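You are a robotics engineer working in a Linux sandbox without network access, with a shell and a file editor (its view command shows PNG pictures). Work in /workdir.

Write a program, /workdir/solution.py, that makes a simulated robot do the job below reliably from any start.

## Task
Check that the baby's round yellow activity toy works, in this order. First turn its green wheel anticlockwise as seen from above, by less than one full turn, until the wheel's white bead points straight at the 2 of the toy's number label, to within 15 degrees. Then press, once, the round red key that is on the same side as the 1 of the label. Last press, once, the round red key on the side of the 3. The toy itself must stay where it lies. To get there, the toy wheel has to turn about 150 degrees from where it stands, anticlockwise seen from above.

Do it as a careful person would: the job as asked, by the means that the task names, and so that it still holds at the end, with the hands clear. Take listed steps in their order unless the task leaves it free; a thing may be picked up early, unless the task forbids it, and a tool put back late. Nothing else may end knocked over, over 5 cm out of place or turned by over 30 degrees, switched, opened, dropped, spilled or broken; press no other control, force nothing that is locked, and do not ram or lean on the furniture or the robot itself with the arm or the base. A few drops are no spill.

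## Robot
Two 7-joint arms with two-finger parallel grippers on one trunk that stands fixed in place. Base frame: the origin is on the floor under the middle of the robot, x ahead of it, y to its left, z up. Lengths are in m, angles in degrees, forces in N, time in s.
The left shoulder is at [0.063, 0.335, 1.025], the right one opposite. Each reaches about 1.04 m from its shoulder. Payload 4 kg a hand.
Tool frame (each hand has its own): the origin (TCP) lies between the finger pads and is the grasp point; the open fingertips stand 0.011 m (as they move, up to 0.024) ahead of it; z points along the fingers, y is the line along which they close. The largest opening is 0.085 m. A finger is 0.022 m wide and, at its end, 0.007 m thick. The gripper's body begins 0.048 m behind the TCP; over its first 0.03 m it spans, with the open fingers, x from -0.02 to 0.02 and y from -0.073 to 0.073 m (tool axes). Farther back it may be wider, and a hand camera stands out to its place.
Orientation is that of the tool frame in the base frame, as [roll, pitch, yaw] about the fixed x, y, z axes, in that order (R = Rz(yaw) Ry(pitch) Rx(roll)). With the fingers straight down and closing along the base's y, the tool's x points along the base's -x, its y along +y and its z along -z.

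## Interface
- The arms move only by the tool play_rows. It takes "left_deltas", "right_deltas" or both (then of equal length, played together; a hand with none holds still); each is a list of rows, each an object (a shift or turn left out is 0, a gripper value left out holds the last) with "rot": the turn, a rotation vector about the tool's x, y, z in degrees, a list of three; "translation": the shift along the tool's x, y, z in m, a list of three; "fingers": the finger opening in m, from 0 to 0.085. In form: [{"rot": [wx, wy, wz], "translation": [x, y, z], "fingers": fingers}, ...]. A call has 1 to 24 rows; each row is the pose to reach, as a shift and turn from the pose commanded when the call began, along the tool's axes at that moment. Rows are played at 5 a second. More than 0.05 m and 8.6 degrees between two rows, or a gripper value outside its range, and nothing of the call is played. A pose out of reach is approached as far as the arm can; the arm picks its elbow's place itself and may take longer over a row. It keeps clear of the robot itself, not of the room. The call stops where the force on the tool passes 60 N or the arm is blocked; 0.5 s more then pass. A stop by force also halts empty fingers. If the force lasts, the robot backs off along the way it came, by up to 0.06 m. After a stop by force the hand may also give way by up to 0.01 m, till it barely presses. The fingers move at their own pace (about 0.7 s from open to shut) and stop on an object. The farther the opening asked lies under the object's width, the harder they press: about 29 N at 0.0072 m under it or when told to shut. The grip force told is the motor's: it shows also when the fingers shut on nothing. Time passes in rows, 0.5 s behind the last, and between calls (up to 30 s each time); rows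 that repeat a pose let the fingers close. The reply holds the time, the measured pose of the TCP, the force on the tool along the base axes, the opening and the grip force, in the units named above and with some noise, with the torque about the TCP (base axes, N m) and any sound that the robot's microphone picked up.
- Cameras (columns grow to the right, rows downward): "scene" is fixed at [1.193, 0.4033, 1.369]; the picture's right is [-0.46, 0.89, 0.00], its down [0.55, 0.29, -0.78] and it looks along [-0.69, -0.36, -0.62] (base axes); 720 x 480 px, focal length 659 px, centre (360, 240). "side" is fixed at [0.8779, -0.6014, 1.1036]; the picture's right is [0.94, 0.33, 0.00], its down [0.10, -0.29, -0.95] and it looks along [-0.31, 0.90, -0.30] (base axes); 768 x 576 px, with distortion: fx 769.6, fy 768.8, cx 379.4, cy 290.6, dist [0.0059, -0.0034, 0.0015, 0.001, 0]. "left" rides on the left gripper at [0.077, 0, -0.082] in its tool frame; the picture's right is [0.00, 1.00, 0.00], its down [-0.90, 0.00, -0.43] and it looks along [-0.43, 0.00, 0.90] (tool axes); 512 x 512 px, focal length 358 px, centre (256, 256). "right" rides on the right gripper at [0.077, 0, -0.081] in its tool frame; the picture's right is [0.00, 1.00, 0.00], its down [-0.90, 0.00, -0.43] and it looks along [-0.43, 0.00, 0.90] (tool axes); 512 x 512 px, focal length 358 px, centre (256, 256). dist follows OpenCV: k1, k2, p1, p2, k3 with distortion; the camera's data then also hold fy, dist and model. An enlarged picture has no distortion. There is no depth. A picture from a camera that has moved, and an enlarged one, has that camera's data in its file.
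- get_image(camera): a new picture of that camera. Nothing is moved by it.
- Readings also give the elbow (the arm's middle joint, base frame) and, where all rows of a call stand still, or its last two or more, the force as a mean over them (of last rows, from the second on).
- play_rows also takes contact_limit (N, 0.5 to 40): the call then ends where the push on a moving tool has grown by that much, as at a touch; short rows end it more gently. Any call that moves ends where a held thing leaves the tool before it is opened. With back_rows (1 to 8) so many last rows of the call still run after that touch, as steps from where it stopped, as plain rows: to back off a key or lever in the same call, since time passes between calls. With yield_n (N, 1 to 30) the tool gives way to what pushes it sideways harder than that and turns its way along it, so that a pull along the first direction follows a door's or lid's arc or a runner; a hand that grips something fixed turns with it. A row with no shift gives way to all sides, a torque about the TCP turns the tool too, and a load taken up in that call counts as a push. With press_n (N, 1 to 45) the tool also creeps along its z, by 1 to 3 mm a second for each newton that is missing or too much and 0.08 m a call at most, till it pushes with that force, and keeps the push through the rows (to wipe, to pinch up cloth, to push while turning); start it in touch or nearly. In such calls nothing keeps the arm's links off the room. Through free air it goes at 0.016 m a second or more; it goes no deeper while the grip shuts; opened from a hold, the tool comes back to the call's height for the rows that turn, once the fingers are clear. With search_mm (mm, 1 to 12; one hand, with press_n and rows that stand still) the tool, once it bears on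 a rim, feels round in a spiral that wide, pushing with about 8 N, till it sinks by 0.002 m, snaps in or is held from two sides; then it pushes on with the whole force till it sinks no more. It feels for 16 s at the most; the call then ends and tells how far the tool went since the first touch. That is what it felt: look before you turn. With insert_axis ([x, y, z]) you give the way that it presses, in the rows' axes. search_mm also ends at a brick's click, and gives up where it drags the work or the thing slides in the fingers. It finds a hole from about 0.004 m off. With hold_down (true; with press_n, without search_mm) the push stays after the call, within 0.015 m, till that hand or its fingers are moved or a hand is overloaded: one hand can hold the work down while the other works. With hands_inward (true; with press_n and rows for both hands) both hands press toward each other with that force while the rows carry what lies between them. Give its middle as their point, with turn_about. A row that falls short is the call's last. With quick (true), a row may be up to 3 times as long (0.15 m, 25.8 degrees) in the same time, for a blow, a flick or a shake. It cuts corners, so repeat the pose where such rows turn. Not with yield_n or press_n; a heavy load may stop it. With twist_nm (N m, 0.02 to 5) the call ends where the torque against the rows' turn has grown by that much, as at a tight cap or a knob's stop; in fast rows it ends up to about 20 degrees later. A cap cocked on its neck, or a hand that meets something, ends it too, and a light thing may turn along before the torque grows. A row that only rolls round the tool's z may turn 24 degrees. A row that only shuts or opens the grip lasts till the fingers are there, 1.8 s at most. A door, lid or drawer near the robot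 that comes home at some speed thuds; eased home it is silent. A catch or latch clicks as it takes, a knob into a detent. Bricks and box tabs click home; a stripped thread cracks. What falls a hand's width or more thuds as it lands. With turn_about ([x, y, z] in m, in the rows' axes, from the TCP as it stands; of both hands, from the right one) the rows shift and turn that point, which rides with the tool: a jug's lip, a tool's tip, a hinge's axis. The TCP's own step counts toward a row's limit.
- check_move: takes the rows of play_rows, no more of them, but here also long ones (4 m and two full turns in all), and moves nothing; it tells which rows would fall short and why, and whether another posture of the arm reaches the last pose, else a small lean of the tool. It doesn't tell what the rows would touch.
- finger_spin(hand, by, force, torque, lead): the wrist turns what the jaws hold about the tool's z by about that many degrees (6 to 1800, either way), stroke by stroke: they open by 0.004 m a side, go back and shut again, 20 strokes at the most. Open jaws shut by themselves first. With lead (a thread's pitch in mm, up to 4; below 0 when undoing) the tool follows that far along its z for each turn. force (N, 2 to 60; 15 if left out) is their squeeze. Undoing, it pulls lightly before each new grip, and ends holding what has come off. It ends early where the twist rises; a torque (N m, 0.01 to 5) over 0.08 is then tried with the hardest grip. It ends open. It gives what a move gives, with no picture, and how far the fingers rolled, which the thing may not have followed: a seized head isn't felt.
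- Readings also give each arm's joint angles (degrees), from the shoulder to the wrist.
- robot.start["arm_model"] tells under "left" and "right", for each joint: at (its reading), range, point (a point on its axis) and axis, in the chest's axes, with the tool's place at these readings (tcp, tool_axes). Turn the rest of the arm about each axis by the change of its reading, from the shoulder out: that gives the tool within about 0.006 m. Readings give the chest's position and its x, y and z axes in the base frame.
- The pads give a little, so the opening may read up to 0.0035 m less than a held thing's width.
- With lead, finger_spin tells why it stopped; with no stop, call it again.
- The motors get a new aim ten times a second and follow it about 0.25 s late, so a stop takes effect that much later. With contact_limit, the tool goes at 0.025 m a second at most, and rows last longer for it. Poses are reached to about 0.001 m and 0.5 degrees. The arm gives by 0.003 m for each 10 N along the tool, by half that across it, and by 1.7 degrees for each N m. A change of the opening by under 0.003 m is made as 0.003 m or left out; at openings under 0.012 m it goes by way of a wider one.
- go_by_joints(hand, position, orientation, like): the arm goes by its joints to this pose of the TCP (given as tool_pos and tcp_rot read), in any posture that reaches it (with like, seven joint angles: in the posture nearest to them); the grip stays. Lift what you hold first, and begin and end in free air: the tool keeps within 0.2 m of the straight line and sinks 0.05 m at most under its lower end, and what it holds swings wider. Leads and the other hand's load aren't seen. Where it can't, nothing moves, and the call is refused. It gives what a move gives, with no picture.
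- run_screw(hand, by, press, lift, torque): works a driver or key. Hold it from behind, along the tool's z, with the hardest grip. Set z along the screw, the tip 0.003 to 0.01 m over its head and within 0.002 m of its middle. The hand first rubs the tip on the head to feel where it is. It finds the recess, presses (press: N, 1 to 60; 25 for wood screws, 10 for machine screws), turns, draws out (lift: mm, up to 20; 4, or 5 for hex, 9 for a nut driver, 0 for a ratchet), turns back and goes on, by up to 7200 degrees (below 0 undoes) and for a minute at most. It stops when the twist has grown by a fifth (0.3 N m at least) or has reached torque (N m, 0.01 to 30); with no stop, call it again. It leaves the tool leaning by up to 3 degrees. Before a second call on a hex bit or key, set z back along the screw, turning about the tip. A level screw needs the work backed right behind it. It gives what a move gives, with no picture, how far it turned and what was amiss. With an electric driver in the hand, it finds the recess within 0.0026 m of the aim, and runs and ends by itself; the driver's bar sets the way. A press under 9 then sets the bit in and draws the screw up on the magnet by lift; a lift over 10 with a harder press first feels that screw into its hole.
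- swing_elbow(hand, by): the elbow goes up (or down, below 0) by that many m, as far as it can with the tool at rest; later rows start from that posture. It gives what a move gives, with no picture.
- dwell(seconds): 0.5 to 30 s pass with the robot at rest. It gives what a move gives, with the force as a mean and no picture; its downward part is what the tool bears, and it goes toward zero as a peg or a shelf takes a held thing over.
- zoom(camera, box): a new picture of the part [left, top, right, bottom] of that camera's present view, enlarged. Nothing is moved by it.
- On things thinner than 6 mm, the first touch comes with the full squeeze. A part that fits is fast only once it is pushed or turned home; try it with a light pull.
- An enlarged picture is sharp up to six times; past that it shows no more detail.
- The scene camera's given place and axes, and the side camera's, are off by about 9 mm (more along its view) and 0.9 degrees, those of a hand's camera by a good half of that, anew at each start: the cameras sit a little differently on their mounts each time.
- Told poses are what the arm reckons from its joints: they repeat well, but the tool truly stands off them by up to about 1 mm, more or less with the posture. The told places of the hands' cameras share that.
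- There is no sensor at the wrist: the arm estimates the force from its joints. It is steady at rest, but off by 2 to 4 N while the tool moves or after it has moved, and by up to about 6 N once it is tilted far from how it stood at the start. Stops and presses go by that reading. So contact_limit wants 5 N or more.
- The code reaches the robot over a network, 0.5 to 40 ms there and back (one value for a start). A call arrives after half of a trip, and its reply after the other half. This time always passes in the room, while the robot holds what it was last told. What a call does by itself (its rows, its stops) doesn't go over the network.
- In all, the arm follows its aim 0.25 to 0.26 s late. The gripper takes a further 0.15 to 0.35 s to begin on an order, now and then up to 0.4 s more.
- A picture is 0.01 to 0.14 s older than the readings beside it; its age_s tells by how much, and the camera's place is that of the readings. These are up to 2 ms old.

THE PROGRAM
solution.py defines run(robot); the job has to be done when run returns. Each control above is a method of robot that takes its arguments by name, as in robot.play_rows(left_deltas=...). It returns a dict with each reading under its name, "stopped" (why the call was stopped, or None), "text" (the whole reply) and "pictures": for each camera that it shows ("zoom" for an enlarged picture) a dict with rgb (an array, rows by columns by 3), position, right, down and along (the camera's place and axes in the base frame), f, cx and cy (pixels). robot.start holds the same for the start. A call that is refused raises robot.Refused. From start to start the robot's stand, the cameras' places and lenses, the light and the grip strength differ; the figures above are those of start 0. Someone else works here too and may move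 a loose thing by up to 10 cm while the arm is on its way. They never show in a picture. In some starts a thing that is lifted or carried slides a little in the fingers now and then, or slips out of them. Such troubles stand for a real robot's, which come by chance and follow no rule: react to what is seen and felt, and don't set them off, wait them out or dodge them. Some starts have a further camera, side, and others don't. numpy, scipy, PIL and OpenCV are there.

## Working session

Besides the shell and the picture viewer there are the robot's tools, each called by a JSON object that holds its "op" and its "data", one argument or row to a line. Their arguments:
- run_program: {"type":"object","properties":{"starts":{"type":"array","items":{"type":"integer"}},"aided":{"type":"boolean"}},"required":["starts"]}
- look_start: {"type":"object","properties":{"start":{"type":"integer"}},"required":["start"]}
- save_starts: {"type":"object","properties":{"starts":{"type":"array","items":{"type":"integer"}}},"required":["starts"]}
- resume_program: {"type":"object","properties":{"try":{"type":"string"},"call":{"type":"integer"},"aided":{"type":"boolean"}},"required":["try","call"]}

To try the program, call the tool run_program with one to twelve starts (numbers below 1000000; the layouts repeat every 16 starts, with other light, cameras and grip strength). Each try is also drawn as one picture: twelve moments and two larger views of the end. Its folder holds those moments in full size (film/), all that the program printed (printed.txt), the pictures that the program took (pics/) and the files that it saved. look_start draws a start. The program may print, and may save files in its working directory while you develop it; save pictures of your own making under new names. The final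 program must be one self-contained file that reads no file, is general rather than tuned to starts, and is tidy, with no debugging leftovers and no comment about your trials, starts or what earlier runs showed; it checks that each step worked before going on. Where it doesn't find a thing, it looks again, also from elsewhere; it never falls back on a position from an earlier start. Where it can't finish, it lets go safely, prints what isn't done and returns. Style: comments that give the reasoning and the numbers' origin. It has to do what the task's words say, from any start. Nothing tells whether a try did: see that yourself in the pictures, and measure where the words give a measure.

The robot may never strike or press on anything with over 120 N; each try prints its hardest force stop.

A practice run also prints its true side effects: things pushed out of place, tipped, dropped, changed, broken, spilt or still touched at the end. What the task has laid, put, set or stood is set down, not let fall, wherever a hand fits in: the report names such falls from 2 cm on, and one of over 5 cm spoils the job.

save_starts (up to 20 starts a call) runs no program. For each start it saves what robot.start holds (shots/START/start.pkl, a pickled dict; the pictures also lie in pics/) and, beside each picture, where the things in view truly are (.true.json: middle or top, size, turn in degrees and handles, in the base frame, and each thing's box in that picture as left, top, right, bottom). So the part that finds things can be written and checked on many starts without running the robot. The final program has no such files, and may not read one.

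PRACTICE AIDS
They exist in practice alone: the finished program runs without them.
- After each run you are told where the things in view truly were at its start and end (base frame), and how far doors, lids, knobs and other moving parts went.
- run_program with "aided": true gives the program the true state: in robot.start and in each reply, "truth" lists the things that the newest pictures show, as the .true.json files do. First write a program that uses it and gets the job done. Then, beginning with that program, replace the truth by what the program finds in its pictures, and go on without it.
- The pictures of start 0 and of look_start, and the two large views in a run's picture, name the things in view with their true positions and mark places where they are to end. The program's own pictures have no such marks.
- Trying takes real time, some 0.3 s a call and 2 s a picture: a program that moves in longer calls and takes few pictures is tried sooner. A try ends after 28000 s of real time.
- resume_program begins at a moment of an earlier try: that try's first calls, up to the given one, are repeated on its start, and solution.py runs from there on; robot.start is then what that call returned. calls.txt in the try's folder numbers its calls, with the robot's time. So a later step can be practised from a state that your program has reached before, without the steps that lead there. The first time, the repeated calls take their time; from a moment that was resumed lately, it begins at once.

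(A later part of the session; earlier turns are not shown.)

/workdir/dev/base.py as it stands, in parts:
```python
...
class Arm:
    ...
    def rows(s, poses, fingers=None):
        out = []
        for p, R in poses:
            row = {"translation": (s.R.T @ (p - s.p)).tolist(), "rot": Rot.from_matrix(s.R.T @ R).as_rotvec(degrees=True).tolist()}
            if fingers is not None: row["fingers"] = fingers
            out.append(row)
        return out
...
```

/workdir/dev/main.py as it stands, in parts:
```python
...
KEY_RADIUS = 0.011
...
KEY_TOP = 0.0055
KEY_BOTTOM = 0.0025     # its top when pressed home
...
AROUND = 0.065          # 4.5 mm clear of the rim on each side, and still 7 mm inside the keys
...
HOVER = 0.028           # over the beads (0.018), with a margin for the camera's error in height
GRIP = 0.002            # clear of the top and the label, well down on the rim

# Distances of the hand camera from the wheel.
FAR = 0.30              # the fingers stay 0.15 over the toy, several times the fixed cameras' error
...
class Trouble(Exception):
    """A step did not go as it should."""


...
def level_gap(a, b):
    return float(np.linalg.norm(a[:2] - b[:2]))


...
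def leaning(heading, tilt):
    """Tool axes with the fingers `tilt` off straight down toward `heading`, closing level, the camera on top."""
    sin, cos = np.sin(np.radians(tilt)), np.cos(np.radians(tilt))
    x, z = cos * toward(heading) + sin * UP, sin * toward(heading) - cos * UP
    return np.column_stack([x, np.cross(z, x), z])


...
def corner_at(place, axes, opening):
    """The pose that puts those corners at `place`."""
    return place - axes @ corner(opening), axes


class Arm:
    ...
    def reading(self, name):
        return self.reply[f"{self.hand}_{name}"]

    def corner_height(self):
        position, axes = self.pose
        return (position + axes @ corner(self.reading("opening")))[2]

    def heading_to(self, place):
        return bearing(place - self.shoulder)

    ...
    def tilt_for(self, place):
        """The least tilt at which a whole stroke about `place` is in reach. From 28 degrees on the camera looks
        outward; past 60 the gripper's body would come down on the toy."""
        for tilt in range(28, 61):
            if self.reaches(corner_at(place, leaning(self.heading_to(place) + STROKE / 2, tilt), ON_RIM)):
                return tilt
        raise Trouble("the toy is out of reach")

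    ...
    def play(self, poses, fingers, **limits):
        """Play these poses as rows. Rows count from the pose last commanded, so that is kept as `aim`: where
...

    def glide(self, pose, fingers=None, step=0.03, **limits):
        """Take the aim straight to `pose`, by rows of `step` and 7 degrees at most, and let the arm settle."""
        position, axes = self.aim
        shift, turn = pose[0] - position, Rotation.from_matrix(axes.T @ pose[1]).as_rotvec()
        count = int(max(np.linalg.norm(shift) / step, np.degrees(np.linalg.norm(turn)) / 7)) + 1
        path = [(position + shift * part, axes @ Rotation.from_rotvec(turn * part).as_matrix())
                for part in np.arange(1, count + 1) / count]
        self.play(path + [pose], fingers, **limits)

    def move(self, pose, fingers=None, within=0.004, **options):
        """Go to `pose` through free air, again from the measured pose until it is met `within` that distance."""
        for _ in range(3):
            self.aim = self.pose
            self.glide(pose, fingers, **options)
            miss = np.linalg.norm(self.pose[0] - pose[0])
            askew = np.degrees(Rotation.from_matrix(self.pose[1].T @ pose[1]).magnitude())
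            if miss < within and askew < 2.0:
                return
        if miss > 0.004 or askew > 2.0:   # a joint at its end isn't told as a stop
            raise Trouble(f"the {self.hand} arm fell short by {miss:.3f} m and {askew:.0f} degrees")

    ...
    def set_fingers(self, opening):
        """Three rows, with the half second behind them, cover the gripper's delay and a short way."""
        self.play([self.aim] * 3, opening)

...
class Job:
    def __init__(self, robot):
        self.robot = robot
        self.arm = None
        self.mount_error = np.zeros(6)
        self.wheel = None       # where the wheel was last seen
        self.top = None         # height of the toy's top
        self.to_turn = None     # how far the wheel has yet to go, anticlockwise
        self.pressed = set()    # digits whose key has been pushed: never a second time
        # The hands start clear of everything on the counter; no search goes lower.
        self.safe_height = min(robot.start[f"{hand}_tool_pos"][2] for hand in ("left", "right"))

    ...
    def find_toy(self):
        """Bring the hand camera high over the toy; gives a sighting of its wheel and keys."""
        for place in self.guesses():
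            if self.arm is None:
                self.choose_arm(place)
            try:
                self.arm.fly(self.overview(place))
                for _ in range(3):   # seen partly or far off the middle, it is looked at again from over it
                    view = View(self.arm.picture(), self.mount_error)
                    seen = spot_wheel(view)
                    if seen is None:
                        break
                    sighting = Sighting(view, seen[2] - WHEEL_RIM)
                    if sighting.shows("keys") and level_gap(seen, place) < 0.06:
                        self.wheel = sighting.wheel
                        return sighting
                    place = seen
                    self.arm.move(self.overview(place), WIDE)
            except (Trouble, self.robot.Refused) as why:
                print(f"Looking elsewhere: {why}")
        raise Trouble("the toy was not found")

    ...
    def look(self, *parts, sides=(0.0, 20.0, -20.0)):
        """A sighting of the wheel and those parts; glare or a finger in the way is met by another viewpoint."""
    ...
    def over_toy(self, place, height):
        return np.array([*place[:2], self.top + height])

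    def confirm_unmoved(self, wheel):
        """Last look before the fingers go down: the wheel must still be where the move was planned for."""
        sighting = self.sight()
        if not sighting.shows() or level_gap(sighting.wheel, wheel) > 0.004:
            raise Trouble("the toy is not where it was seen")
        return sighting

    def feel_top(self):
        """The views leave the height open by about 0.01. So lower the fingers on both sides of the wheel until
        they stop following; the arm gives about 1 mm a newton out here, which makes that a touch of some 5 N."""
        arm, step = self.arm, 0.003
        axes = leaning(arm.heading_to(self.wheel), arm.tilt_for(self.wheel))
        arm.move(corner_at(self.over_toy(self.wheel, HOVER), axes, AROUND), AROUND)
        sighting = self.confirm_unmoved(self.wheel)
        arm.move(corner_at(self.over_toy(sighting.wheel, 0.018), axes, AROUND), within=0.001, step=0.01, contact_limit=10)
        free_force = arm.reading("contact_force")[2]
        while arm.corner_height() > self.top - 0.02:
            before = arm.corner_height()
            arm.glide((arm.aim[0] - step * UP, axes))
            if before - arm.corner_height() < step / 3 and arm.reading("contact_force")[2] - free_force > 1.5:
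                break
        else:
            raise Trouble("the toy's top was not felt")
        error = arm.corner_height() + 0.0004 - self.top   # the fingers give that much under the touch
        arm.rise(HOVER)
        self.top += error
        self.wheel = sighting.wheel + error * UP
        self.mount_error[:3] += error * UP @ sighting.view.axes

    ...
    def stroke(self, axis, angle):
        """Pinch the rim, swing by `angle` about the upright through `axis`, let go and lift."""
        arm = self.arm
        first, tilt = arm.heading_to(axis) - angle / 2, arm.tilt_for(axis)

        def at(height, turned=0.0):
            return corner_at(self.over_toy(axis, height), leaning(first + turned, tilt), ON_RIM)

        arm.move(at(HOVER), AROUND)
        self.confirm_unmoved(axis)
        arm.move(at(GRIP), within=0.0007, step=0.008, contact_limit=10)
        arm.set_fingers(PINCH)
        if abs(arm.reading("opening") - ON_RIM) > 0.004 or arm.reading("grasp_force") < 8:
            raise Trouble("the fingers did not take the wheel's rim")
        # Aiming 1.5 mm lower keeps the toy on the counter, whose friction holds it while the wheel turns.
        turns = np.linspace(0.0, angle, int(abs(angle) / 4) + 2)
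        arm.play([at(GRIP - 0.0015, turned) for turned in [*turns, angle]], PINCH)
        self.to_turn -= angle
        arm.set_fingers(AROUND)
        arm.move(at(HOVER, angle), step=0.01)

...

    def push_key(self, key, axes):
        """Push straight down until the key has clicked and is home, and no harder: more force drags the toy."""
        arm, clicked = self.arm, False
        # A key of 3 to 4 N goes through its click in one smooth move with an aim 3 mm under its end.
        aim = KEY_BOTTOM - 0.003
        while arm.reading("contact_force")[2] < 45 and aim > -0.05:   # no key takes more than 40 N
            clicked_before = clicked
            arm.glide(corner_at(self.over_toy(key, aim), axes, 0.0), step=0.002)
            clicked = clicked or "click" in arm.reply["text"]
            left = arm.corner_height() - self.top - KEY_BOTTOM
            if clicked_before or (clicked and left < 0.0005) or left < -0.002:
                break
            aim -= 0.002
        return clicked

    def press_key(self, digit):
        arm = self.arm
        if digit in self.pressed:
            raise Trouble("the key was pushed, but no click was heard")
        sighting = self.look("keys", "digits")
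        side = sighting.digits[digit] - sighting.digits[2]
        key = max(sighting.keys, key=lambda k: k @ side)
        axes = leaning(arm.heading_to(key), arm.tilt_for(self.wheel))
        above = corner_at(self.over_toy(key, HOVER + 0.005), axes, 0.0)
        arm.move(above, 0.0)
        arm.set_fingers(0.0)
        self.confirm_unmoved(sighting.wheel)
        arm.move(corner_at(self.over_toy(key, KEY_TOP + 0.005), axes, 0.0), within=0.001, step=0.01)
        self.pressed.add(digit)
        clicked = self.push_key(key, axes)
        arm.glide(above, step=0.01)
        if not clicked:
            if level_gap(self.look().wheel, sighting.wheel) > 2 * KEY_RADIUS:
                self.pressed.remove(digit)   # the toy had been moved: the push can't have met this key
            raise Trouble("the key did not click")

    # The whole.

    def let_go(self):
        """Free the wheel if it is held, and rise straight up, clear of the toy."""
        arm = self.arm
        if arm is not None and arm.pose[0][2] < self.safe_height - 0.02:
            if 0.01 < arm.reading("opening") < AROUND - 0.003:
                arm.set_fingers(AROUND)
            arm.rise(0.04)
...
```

```bash
cd /workdir; python3 - <<'EOF'
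s=open('dev/main.py').read()
def rep(a,b):
    global s
    assert s.count(a)==1,a
    s=s.replace(a,b)
rep('''    def glide(self, pose, fingers=None, step=0.03, **limits):
        """Take the aim straight to `pose`, by rows of `step` and 7 degrees at most, and let the arm settle."""''',
'''    def glide(self, pose, fingers=None, step=0.03, rest=1, **limits):
        """Take the aim straight to `pose`, by rows of `step` and 7 degrees at most, and rest there for some rows."""''')
rep("self.play(path + [pose], fingers, **limits)","self.play(path + [pose] * rest, fingers, **limits)")
rep('''        """Go to `pose` through free air, again from the measured pose until it is met `within` that distance."""
        for _ in range(3):
            self.aim = self.pose
            self.glide(pose, fingers, **options)
            miss = np.linalg.norm(self.pose[0] - pose[0])
            askew = np.degrees(Rotation.from_matrix(self.pose[1].T @ pose[1]).magnitude())
            if miss < within and askew < 2.0:
                return
''','''        """Go to `pose` through free air. The arm creeps up on it for about a second; a miss that is
        still over `within` then is made good from the measured pose."""
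        for _ in range(3):
            self.glide(pose, fingers, rest=4, **options)
            miss = np.linalg.norm(self.pose[0] - pose[0])
            askew = np.degrees(Rotation.from_matrix(self.pose[1].T @ pose[1]).magnitude())
            if miss < within and askew < 2.0:
                return
            self.aim = self.pose
''')
rep("within=0.004, **options","within=0.003, **options")
rep("within=0.0007, step=0.008","within=0.001, step=0.008")
rep('''        self.to_turn -= angle
        arm.set_fingers(AROUND)
''','''        self.to_turn -= angle
        arm.play([at(GRIP, angle)] * 3, AROUND)
''')
a=s.index("    def push_key("); b=s.index("    # The whole.")
s=s[:a]+'''    def push_key(self, key, axes):
        """Push straight down until the key has clicked and is home, and no harder, as force drags the toy.
        Tells whether the key went down."""
        arm, clicked = self.arm, False
        # An aim 5 mm under the key's end makes about 6 N and takes a light key home in one smooth move;
        # a stiffer one gets 2 N more each time.
        for aim in np.arange(KEY_BOTTOM - 0.005, -0.05, -0.002):
            arm.glide(corner_at(self.over_toy(key, aim), axes, 0.0), step=0.002)
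            if clicked:
                break
            clicked = "click" in arm.reply["text"]
            force = arm.reading("contact_force")[2]
            short = arm.corner_height() + FINGER_GIVE - self.top - KEY_BOTTOM
            if clicked and short < 0.0:
                break
            if not clicked and (force > 45 or (force > 12 and short < 0.0005) or short < -0.004):
                return abs(short) < 0.0015   # unheard, the height at which it stopped has to tell
        return clicked

    def press_key(self, digit):
        arm = self.arm
        if digit in self.pressed:
            return
        sighting = self.look("keys", "digits")
        side = sighting.digits[digit] - sighting.digits[2]
        key = max(sighting.keys, key=lambda k: k @ side)
        axes = leaning(arm.heading_to(key), arm.tilt_for(self.wheel))
        above, near = (corner_at(self.over_toy(key, height), axes, 0.0) for height in (HOVER + 0.005, KEY_TOP + 0.004))
        arm.move(above, 0.0)
        self.confirm_unmoved(sighting.wheel)
        arm.move(near, within=0.0015, step=0.01)
        try:
            if self.push_key(key, axes):
                self.pressed.add(digit)
        except Trouble as why:
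            raise GiveUp(f"{why}; the key may have gone down, and must not be pressed twice")
        arm.glide(near, step=0.002, rest=0)   # unloaded slowly, the tip doesn't pull the toy along
        arm.move(above, step=0.01)
        if digit not in self.pressed:
            if level_gap(self.look().wheel, sighting.wheel) > 2 * KEY_RADIUS:
                raise Trouble("the toy had been moved, so the push missed the key")
            raise GiveUp("the key neither clicked nor went down as it should")

'''+s[b:]
rep('''    """A step did not go as it should."""
''','''    """A step did not go as it should, and may be tried again."""


class GiveUp(Exception):
    """A step failed in a way that another try could only make worse."""
''')
rep('''            except (Trouble, self.robot.Refused) as why:
                trouble = why
''','''            except GiveUp as why:
                return why
            except (Trouble, self.robot.Refused) as why:
                trouble = why
''')
rep("error = arm.corner_height() + 0.0004 - self.top   # the fingers give that much under the touch","error = arm.corner_height() + FINGER_GIVE - self.top")
rep('''GRIP = 0.002            # clear of the top and the label, well down on the rim
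''','''GRIP = 0.002            # clear of the top and the label, well down on the rim
FINGER_GIVE = 0.0004    # by which the told pose sinks in under a touch of 5 N
''')
rep("self.pressed = set()    # digits whose key has been pushed: never a second time","self.pressed = set()    # digits whose key has gone down: never a second time")
open('dev/main.py','w').write(s)
EOF
cat dev/main.py dev/dbg.py > solution.py; python3 -c "import solution"
cat > dev/summ.py <<'EOF'
import sys,re,glob,pickle
import numpy as np
sys.path.insert(0,'dev')
from main import *
for d in sorted(glob.glob(f'runs/{sys.argv[1]}_*')):
    L=open(d+'/log.txt').read().split('\n')
    clicks=sum('click' in l for l in L)
    hand=[l.split()[1] for l in L if l.startswith('go_b')]
    q=np.array([eval(re.search(r' q (\[.*?\])',l).group(1)) for l in L if ' q [' in l][1:])
    F=max(eval(re.search(r' F (\[.*?\])',l).group(1))[2] for l in L if ' F [' in l)
    turns=[float(re.search(r'to_turn (\S+)',l).group(1)) for l in L if l.startswith('< measure')]
    wh=np.array([[float(x) for x in re.search(r'wheel \[(.*?)\]',l).group(1).split()] for l in L if l.startswith('< measure')])
    tops=[float(re.search(r'top (\S+)',l).group(1)) for l in L if l.startswith(('< calib','< feel'))]
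    keyz=[(float(re.search(r'corner (\S+)',l).group(1))-tops[-1])*1000 for l in L if l.startswith('< push')]
    print(d[9:],hand,'clicks',clicks,'Fz',F,'q4min',q[:,3].min(),'q6min',q[:,5].min(),'q7',abs(q[:,6]).max(),'tops',tops,'turn',np.round(turns,1),'keyz',np.round(keyz,1),'w0',np.round(wh[0,:2]*1000,1),'d',np.round((wh[1:,:2]-wh[0,:2])*1000,1).tolist())
EOF
```

```text
(no output)
```

{"op": "run_program", "data": {
  "starts": [15,16,17,18,19,20,21,22]
}}

```text
start 15: the program ran to its end; ended at 102 s after 68 calls; force stops 0; side effects: none; picture: runs/007_start15/film.png
truly, at the start (base frame, m): toy wheel middle [0.868, 0.0, 0.759], turned to 60.0 degrees (shut 0.0, open 180.0); left toy key middle [0.832, 0.045, 0.754], slid to -0.0 (shut 0.0, open 0.003); right toy key middle [0.832, -0.045, 0.754], slid to -0.0 (shut 0.0, open 0.003)
truly, at the end (base frame, m): toy wheel middle [0.866, 0.001, 0.759], turned to 212.7 degrees (shut 0.0, open 180.0); left toy key middle [0.83, 0.046, 0.754], slid to -0.0 (shut 0.0, open 0.003); right toy key middle [0.83, -0.044, 0.754], slid to -0.0 (shut 0.0, open 0.003); baby activity toy middle [0.868, 0.001, 0.737], turned -90.0 degrees
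truly, parts that move: toy wheel turns from 0 (shut) to 180 (open) degrees: 60 at the start, 60 to 212.7 on the way, 212.7 at the end; left toy key slides from 0 (shut) to 3 (open) mm: -0 at the start, -0 to 3 on the way, -0 at the end; right toy key slides from 0 (shut) to 3 (open) mm: -0 at the start, -0 to 3 on the way, -0 at the end
Done: the white bead is 0.7 degrees off the 2, and each key clicked.

start 16: the program ran to its end; ended at 103 s after 69 calls; force stops 0; side effects: none; picture: runs/007_start16/film.png
truly, at the start (base frame, m): toy wheel middle [0.868, 0.05, 0.759], turned to 60.0 degrees (shut 0.0, open 180.0); left toy key middle [0.832, 0.095, 0.754], slid to -0.0 (shut 0.0, open 0.003); right toy key middle [0.832, 0.005, 0.754], slid to -0.0 (shut 0.0, open 0.003)
truly, at the end (base frame, m): toy wheel middle [0.865, 0.05, 0.759], turned to 215.3 degrees (shut 0.0, open 180.0); left toy key middle [0.833, 0.098, 0.754], slid to -0.0 (shut 0.0, open 0.003); right toy key middle [0.826, 0.008, 0.754], slid to -0.0 (shut 0.0, open 0.003); baby activity toy middle [0.867, 0.05, 0.737], turned -94.0 degrees
truly, parts that move: toy wheel turns from 0 (shut) to 180 (open) degrees: 60 at the start, 59.8 to 215.5 on the way, 215.3 at the end; left toy key slides from 0 (shut) to 3 (open) mm: -0 at the start, -0 to 3 on the way, -0 at the end; right toy key slides from 0 (shut) to 3 (open) mm: -0 at the start, -0 to 3 on the way, -0 at the end
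Done: the white bead is 1.7 degrees off the 2, and each key clicked.

start 17: the program ran to its end; ended at 103 s after 69 calls; force stops 0; side effects: none; picture: runs/007_start17/film.png
truly, at the start (base frame, m): toy wheel middle [0.818, 0.0, 0.759], turned to 60.0 degrees (shut 0.0, open 180.0); left toy key middle [0.782, 0.045, 0.754], slid to -0.0 (shut 0.0, open 0.003); right toy key middle [0.782, -0.045, 0.754], slid to -0.0 (shut 0.0, open 0.003); baby activity toy middle [0.82, 0.0, 0.736], turned -90.0 degrees
truly, at the end (base frame, m): toy wheel middle [0.817, -0.002, 0.759], turned to 215.1 degrees (shut 0.0, open 180.0); left toy key middle [0.78, 0.043, 0.754], slid to -0.0 (shut 0.0, open 0.003); right toy key middle [0.781, -0.047, 0.754], slid to -0.0 (shut 0.0, open 0.003); baby activity toy middle [0.819, -0.002, 0.737], turned -90.0 degrees
truly, parts that move: toy wheel turns from 0 (shut) to 180 (open) degrees: 60 at the start, 59.5 to 215.1 on the way, 215.1 at the end; left toy key slides from 0 (shut) to 3 (open) mm: -0 at the start, -0 to 3 on the way, -0 at the end; right toy key slides from 0 (shut) to 3 (open) mm: -0 at the start, -0 to 3 on the way, -0 at the end
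Done: the white bead is 1.7 degrees off the 2, and each key clicked.

start 18: the program ran to its end; ended at 106 s after 72 calls; force stops 0; side effects: none; picture: runs/007_start18/film.png
truly, at the start (base frame, m): toy wheel middle [0.868, 0.0, 0.759], turned to 60.0 degrees (shut 0.0, open 180.0); left toy key middle [0.832, 0.045, 0.754], slid to -0.0 (shut 0.0, open 0.003); right toy key middle [0.832, -0.045, 0.754], slid to -0.0 (shut 0.0, open 0.003)
truly, at the end (base frame, m): toy wheel middle [0.868, -0.001, 0.759], turned to 214.4 degrees (shut 0.0, open 180.0); left toy key middle [0.833, 0.045, 0.754], slid to -0.0 (shut 0.0, open 0.003); right toy key middle [0.832, -0.045, 0.754], slid to -0.0 (shut 0.0, open 0.003); baby activity toy middle [0.87, -0.001, 0.737], turned -91.0 degrees
truly, parts that move: toy wheel turns from 0 (shut) to 180 (open) degrees: 60 at the start, 59.2 to 214.4 on the way, 214.4 at the end; left toy key slides from 0 (shut) to 3 (open) mm: -0 at the start, -0 to 3 on the way, -0 at the end; right toy key slides from 0 (shut) to 3 (open) mm: -0 at the start, -0 to 3 on the way, -0 at the end
Done: the white bead is 1.0 degrees off the 2, and each key clicked.

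start 19: the program ran to its end; ended at 105 s after 70 calls; force stops 0; side effects: none; picture: runs/007_start19/film.png
truly, at the start (base frame, m): toy wheel middle [0.868, 0.05, 0.759], turned to 60.0 degrees (shut 0.0, open 180.0); left toy key middle [0.832, 0.095, 0.754], slid to -0.0 (shut 0.0, open 0.003); right toy key middle [0.832, 0.005, 0.754], slid to -0.0 (shut 0.0, open 0.003); baby activity toy middle [0.87, 0.05, 0.736], turned -90.0 degrees
truly, at the end (base frame, m): toy wheel middle [0.865, 0.049, 0.759], turned to 214.4 degrees (shut 0.0, open 180.0); left toy key middle [0.83, 0.095, 0.754], slid to -0.0 (shut 0.0, open 0.003); right toy key middle [0.828, 0.005, 0.754], slid to -0.0 (shut 0.0, open 0.003); baby activity toy middle [0.867, 0.049, 0.737], turned -91.0 degrees
truly, parts that move: toy wheel turns from 0 (shut) to 180 (open) degrees: 60 at the start, 59.2 to 214.4 on the way, 214.4 at the end; left toy key slides from 0 (shut) to 3 (open) mm: -0 at the start, -0 to 3 on the way, -0 at the end; right toy key slides from 0 (shut) to 3 (open) mm: -0 at the start, -0 to 3 on the way, -0 at the end
Done: the white bead is 0.8 degrees off the 2, and each key clicked.

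start 20: the program ran to its end; ended at 111 s after 76 calls; force stops 0; side effects: none; picture: runs/007_start20/film.png
truly, at the start (base frame, m): toy wheel middle [0.818, 0.0, 0.759], turned to 60.0 degrees (shut 0.0, open 180.0); left toy key middle [0.782, 0.045, 0.754], slid to -0.0 (shut 0.0, open 0.003); right toy key middle [0.782, -0.045, 0.754], slid to -0.0 (shut 0.0, open 0.003)
truly, at the end (base frame, m): toy wheel middle [0.818, 0.0, 0.759], turned to 214.0 degrees (shut 0.0, open 180.0); left toy key middle [0.783, 0.047, 0.754], slid to -0.0 (shut 0.0, open 0.003); right toy key middle [0.78, -0.043, 0.754], slid to -0.0 (shut 0.0, open 0.003); baby activity toy middle [0.82, 0.0, 0.737], turned -92.0 degrees
truly, parts that move: toy wheel turns from 0 (shut) to 180 (open) degrees: 60 at the start, 59.5 to 214 on the way, 214 at the end; left toy key slides from 0 (shut) to 3 (open) mm: -0 at the start, -0 to 3 on the way, -0 at the end; right toy key slides from 0 (shut) to 3 (open) mm: -0 at the start, -0 to 3 on the way, -0 at the end
Done: the white bead is 0.4 degrees off the 2, and each key clicked.

start 21: the program ran to its end; ended at 116 s after 78 calls; force stops 0; side effects: none; picture: runs/007_start21/film.png
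truly, at the start (base frame, m): toy wheel middle [0.868, 0.0, 0.759], turned to 60.0 degrees (shut 0.0, open 180.0); left toy key middle [0.832, 0.045, 0.754], slid to -0.0 (shut 0.0, open 0.003); right toy key middle [0.832, -0.045, 0.754], slid to -0.0 (shut 0.0, open 0.003)
truly, at the end (base frame, m): toy wheel middle [0.867, 0.001, 0.759], turned to 211.8 degrees (shut 0.0, open 180.0); left toy key middle [0.83, 0.045, 0.754], slid to -0.0 (shut 0.0, open 0.003); right toy key middle [0.833, -0.045, 0.754], slid to -0.0 (shut 0.0, open 0.003); baby activity toy middle [0.869, 0.001, 0.737], turned -89.0 degrees
truly, parts that move: toy wheel turns from 0 (shut) to 180 (open) degrees: 60 at the start, 59.4 to 211.8 on the way, 211.8 at the end; left toy key slides from 0 (shut) to 3 (open) mm: -0 at the start, -0 to 2.9 on the way, -0 at the end; right toy key slides from 0 (shut) to 3 (open) mm: -0 at the start, -0 to 3 on the way, -0 at the end
Done: the white bead is 1.7 degrees off the 2, and each key clicked.

start 22: the program ran to its end; ended at 102 s after 68 calls; force stops 0; side effects: none; picture: runs/007_start22/film.png
truly, at the start (base frame, m): toy wheel middle [0.868, 0.05, 0.759], turned to 60.0 degrees (shut 0.0, open 180.0); left toy key middle [0.832, 0.095, 0.754], slid to -0.0 (shut 0.0, open 0.003); right toy key middle [0.832, 0.005, 0.754], slid to -0.0 (shut 0.0, open 0.003)
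truly, at the end (base frame, m): toy wheel middle [0.869, 0.051, 0.759], turned to 214.5 degrees (shut 0.0, open 180.0); left toy key middle [0.835, 0.098, 0.754], slid to -0.0 (shut 0.0, open 0.003); right toy key middle [0.83, 0.008, 0.754], slid to -0.0 (shut 0.0, open 0.003); baby activity toy middle [0.871, 0.051, 0.737], turned -93.0 degrees
truly, parts that move: toy wheel turns from 0 (shut) to 180 (open) degrees: 60 at the start, 60 to 214.5 on the way, 214.5 at the end; left toy key slides from 0 (shut) to 3 (open) mm: -0 at the start, -0 to 3 on the way, -0 at the end; right toy key slides from 0 (shut) to 3 (open) mm: -0 at the start, -0 to 3 on the way, -0 at the end
Done: the white bead is 0.8 degrees off the 2, and each key clicked.
```

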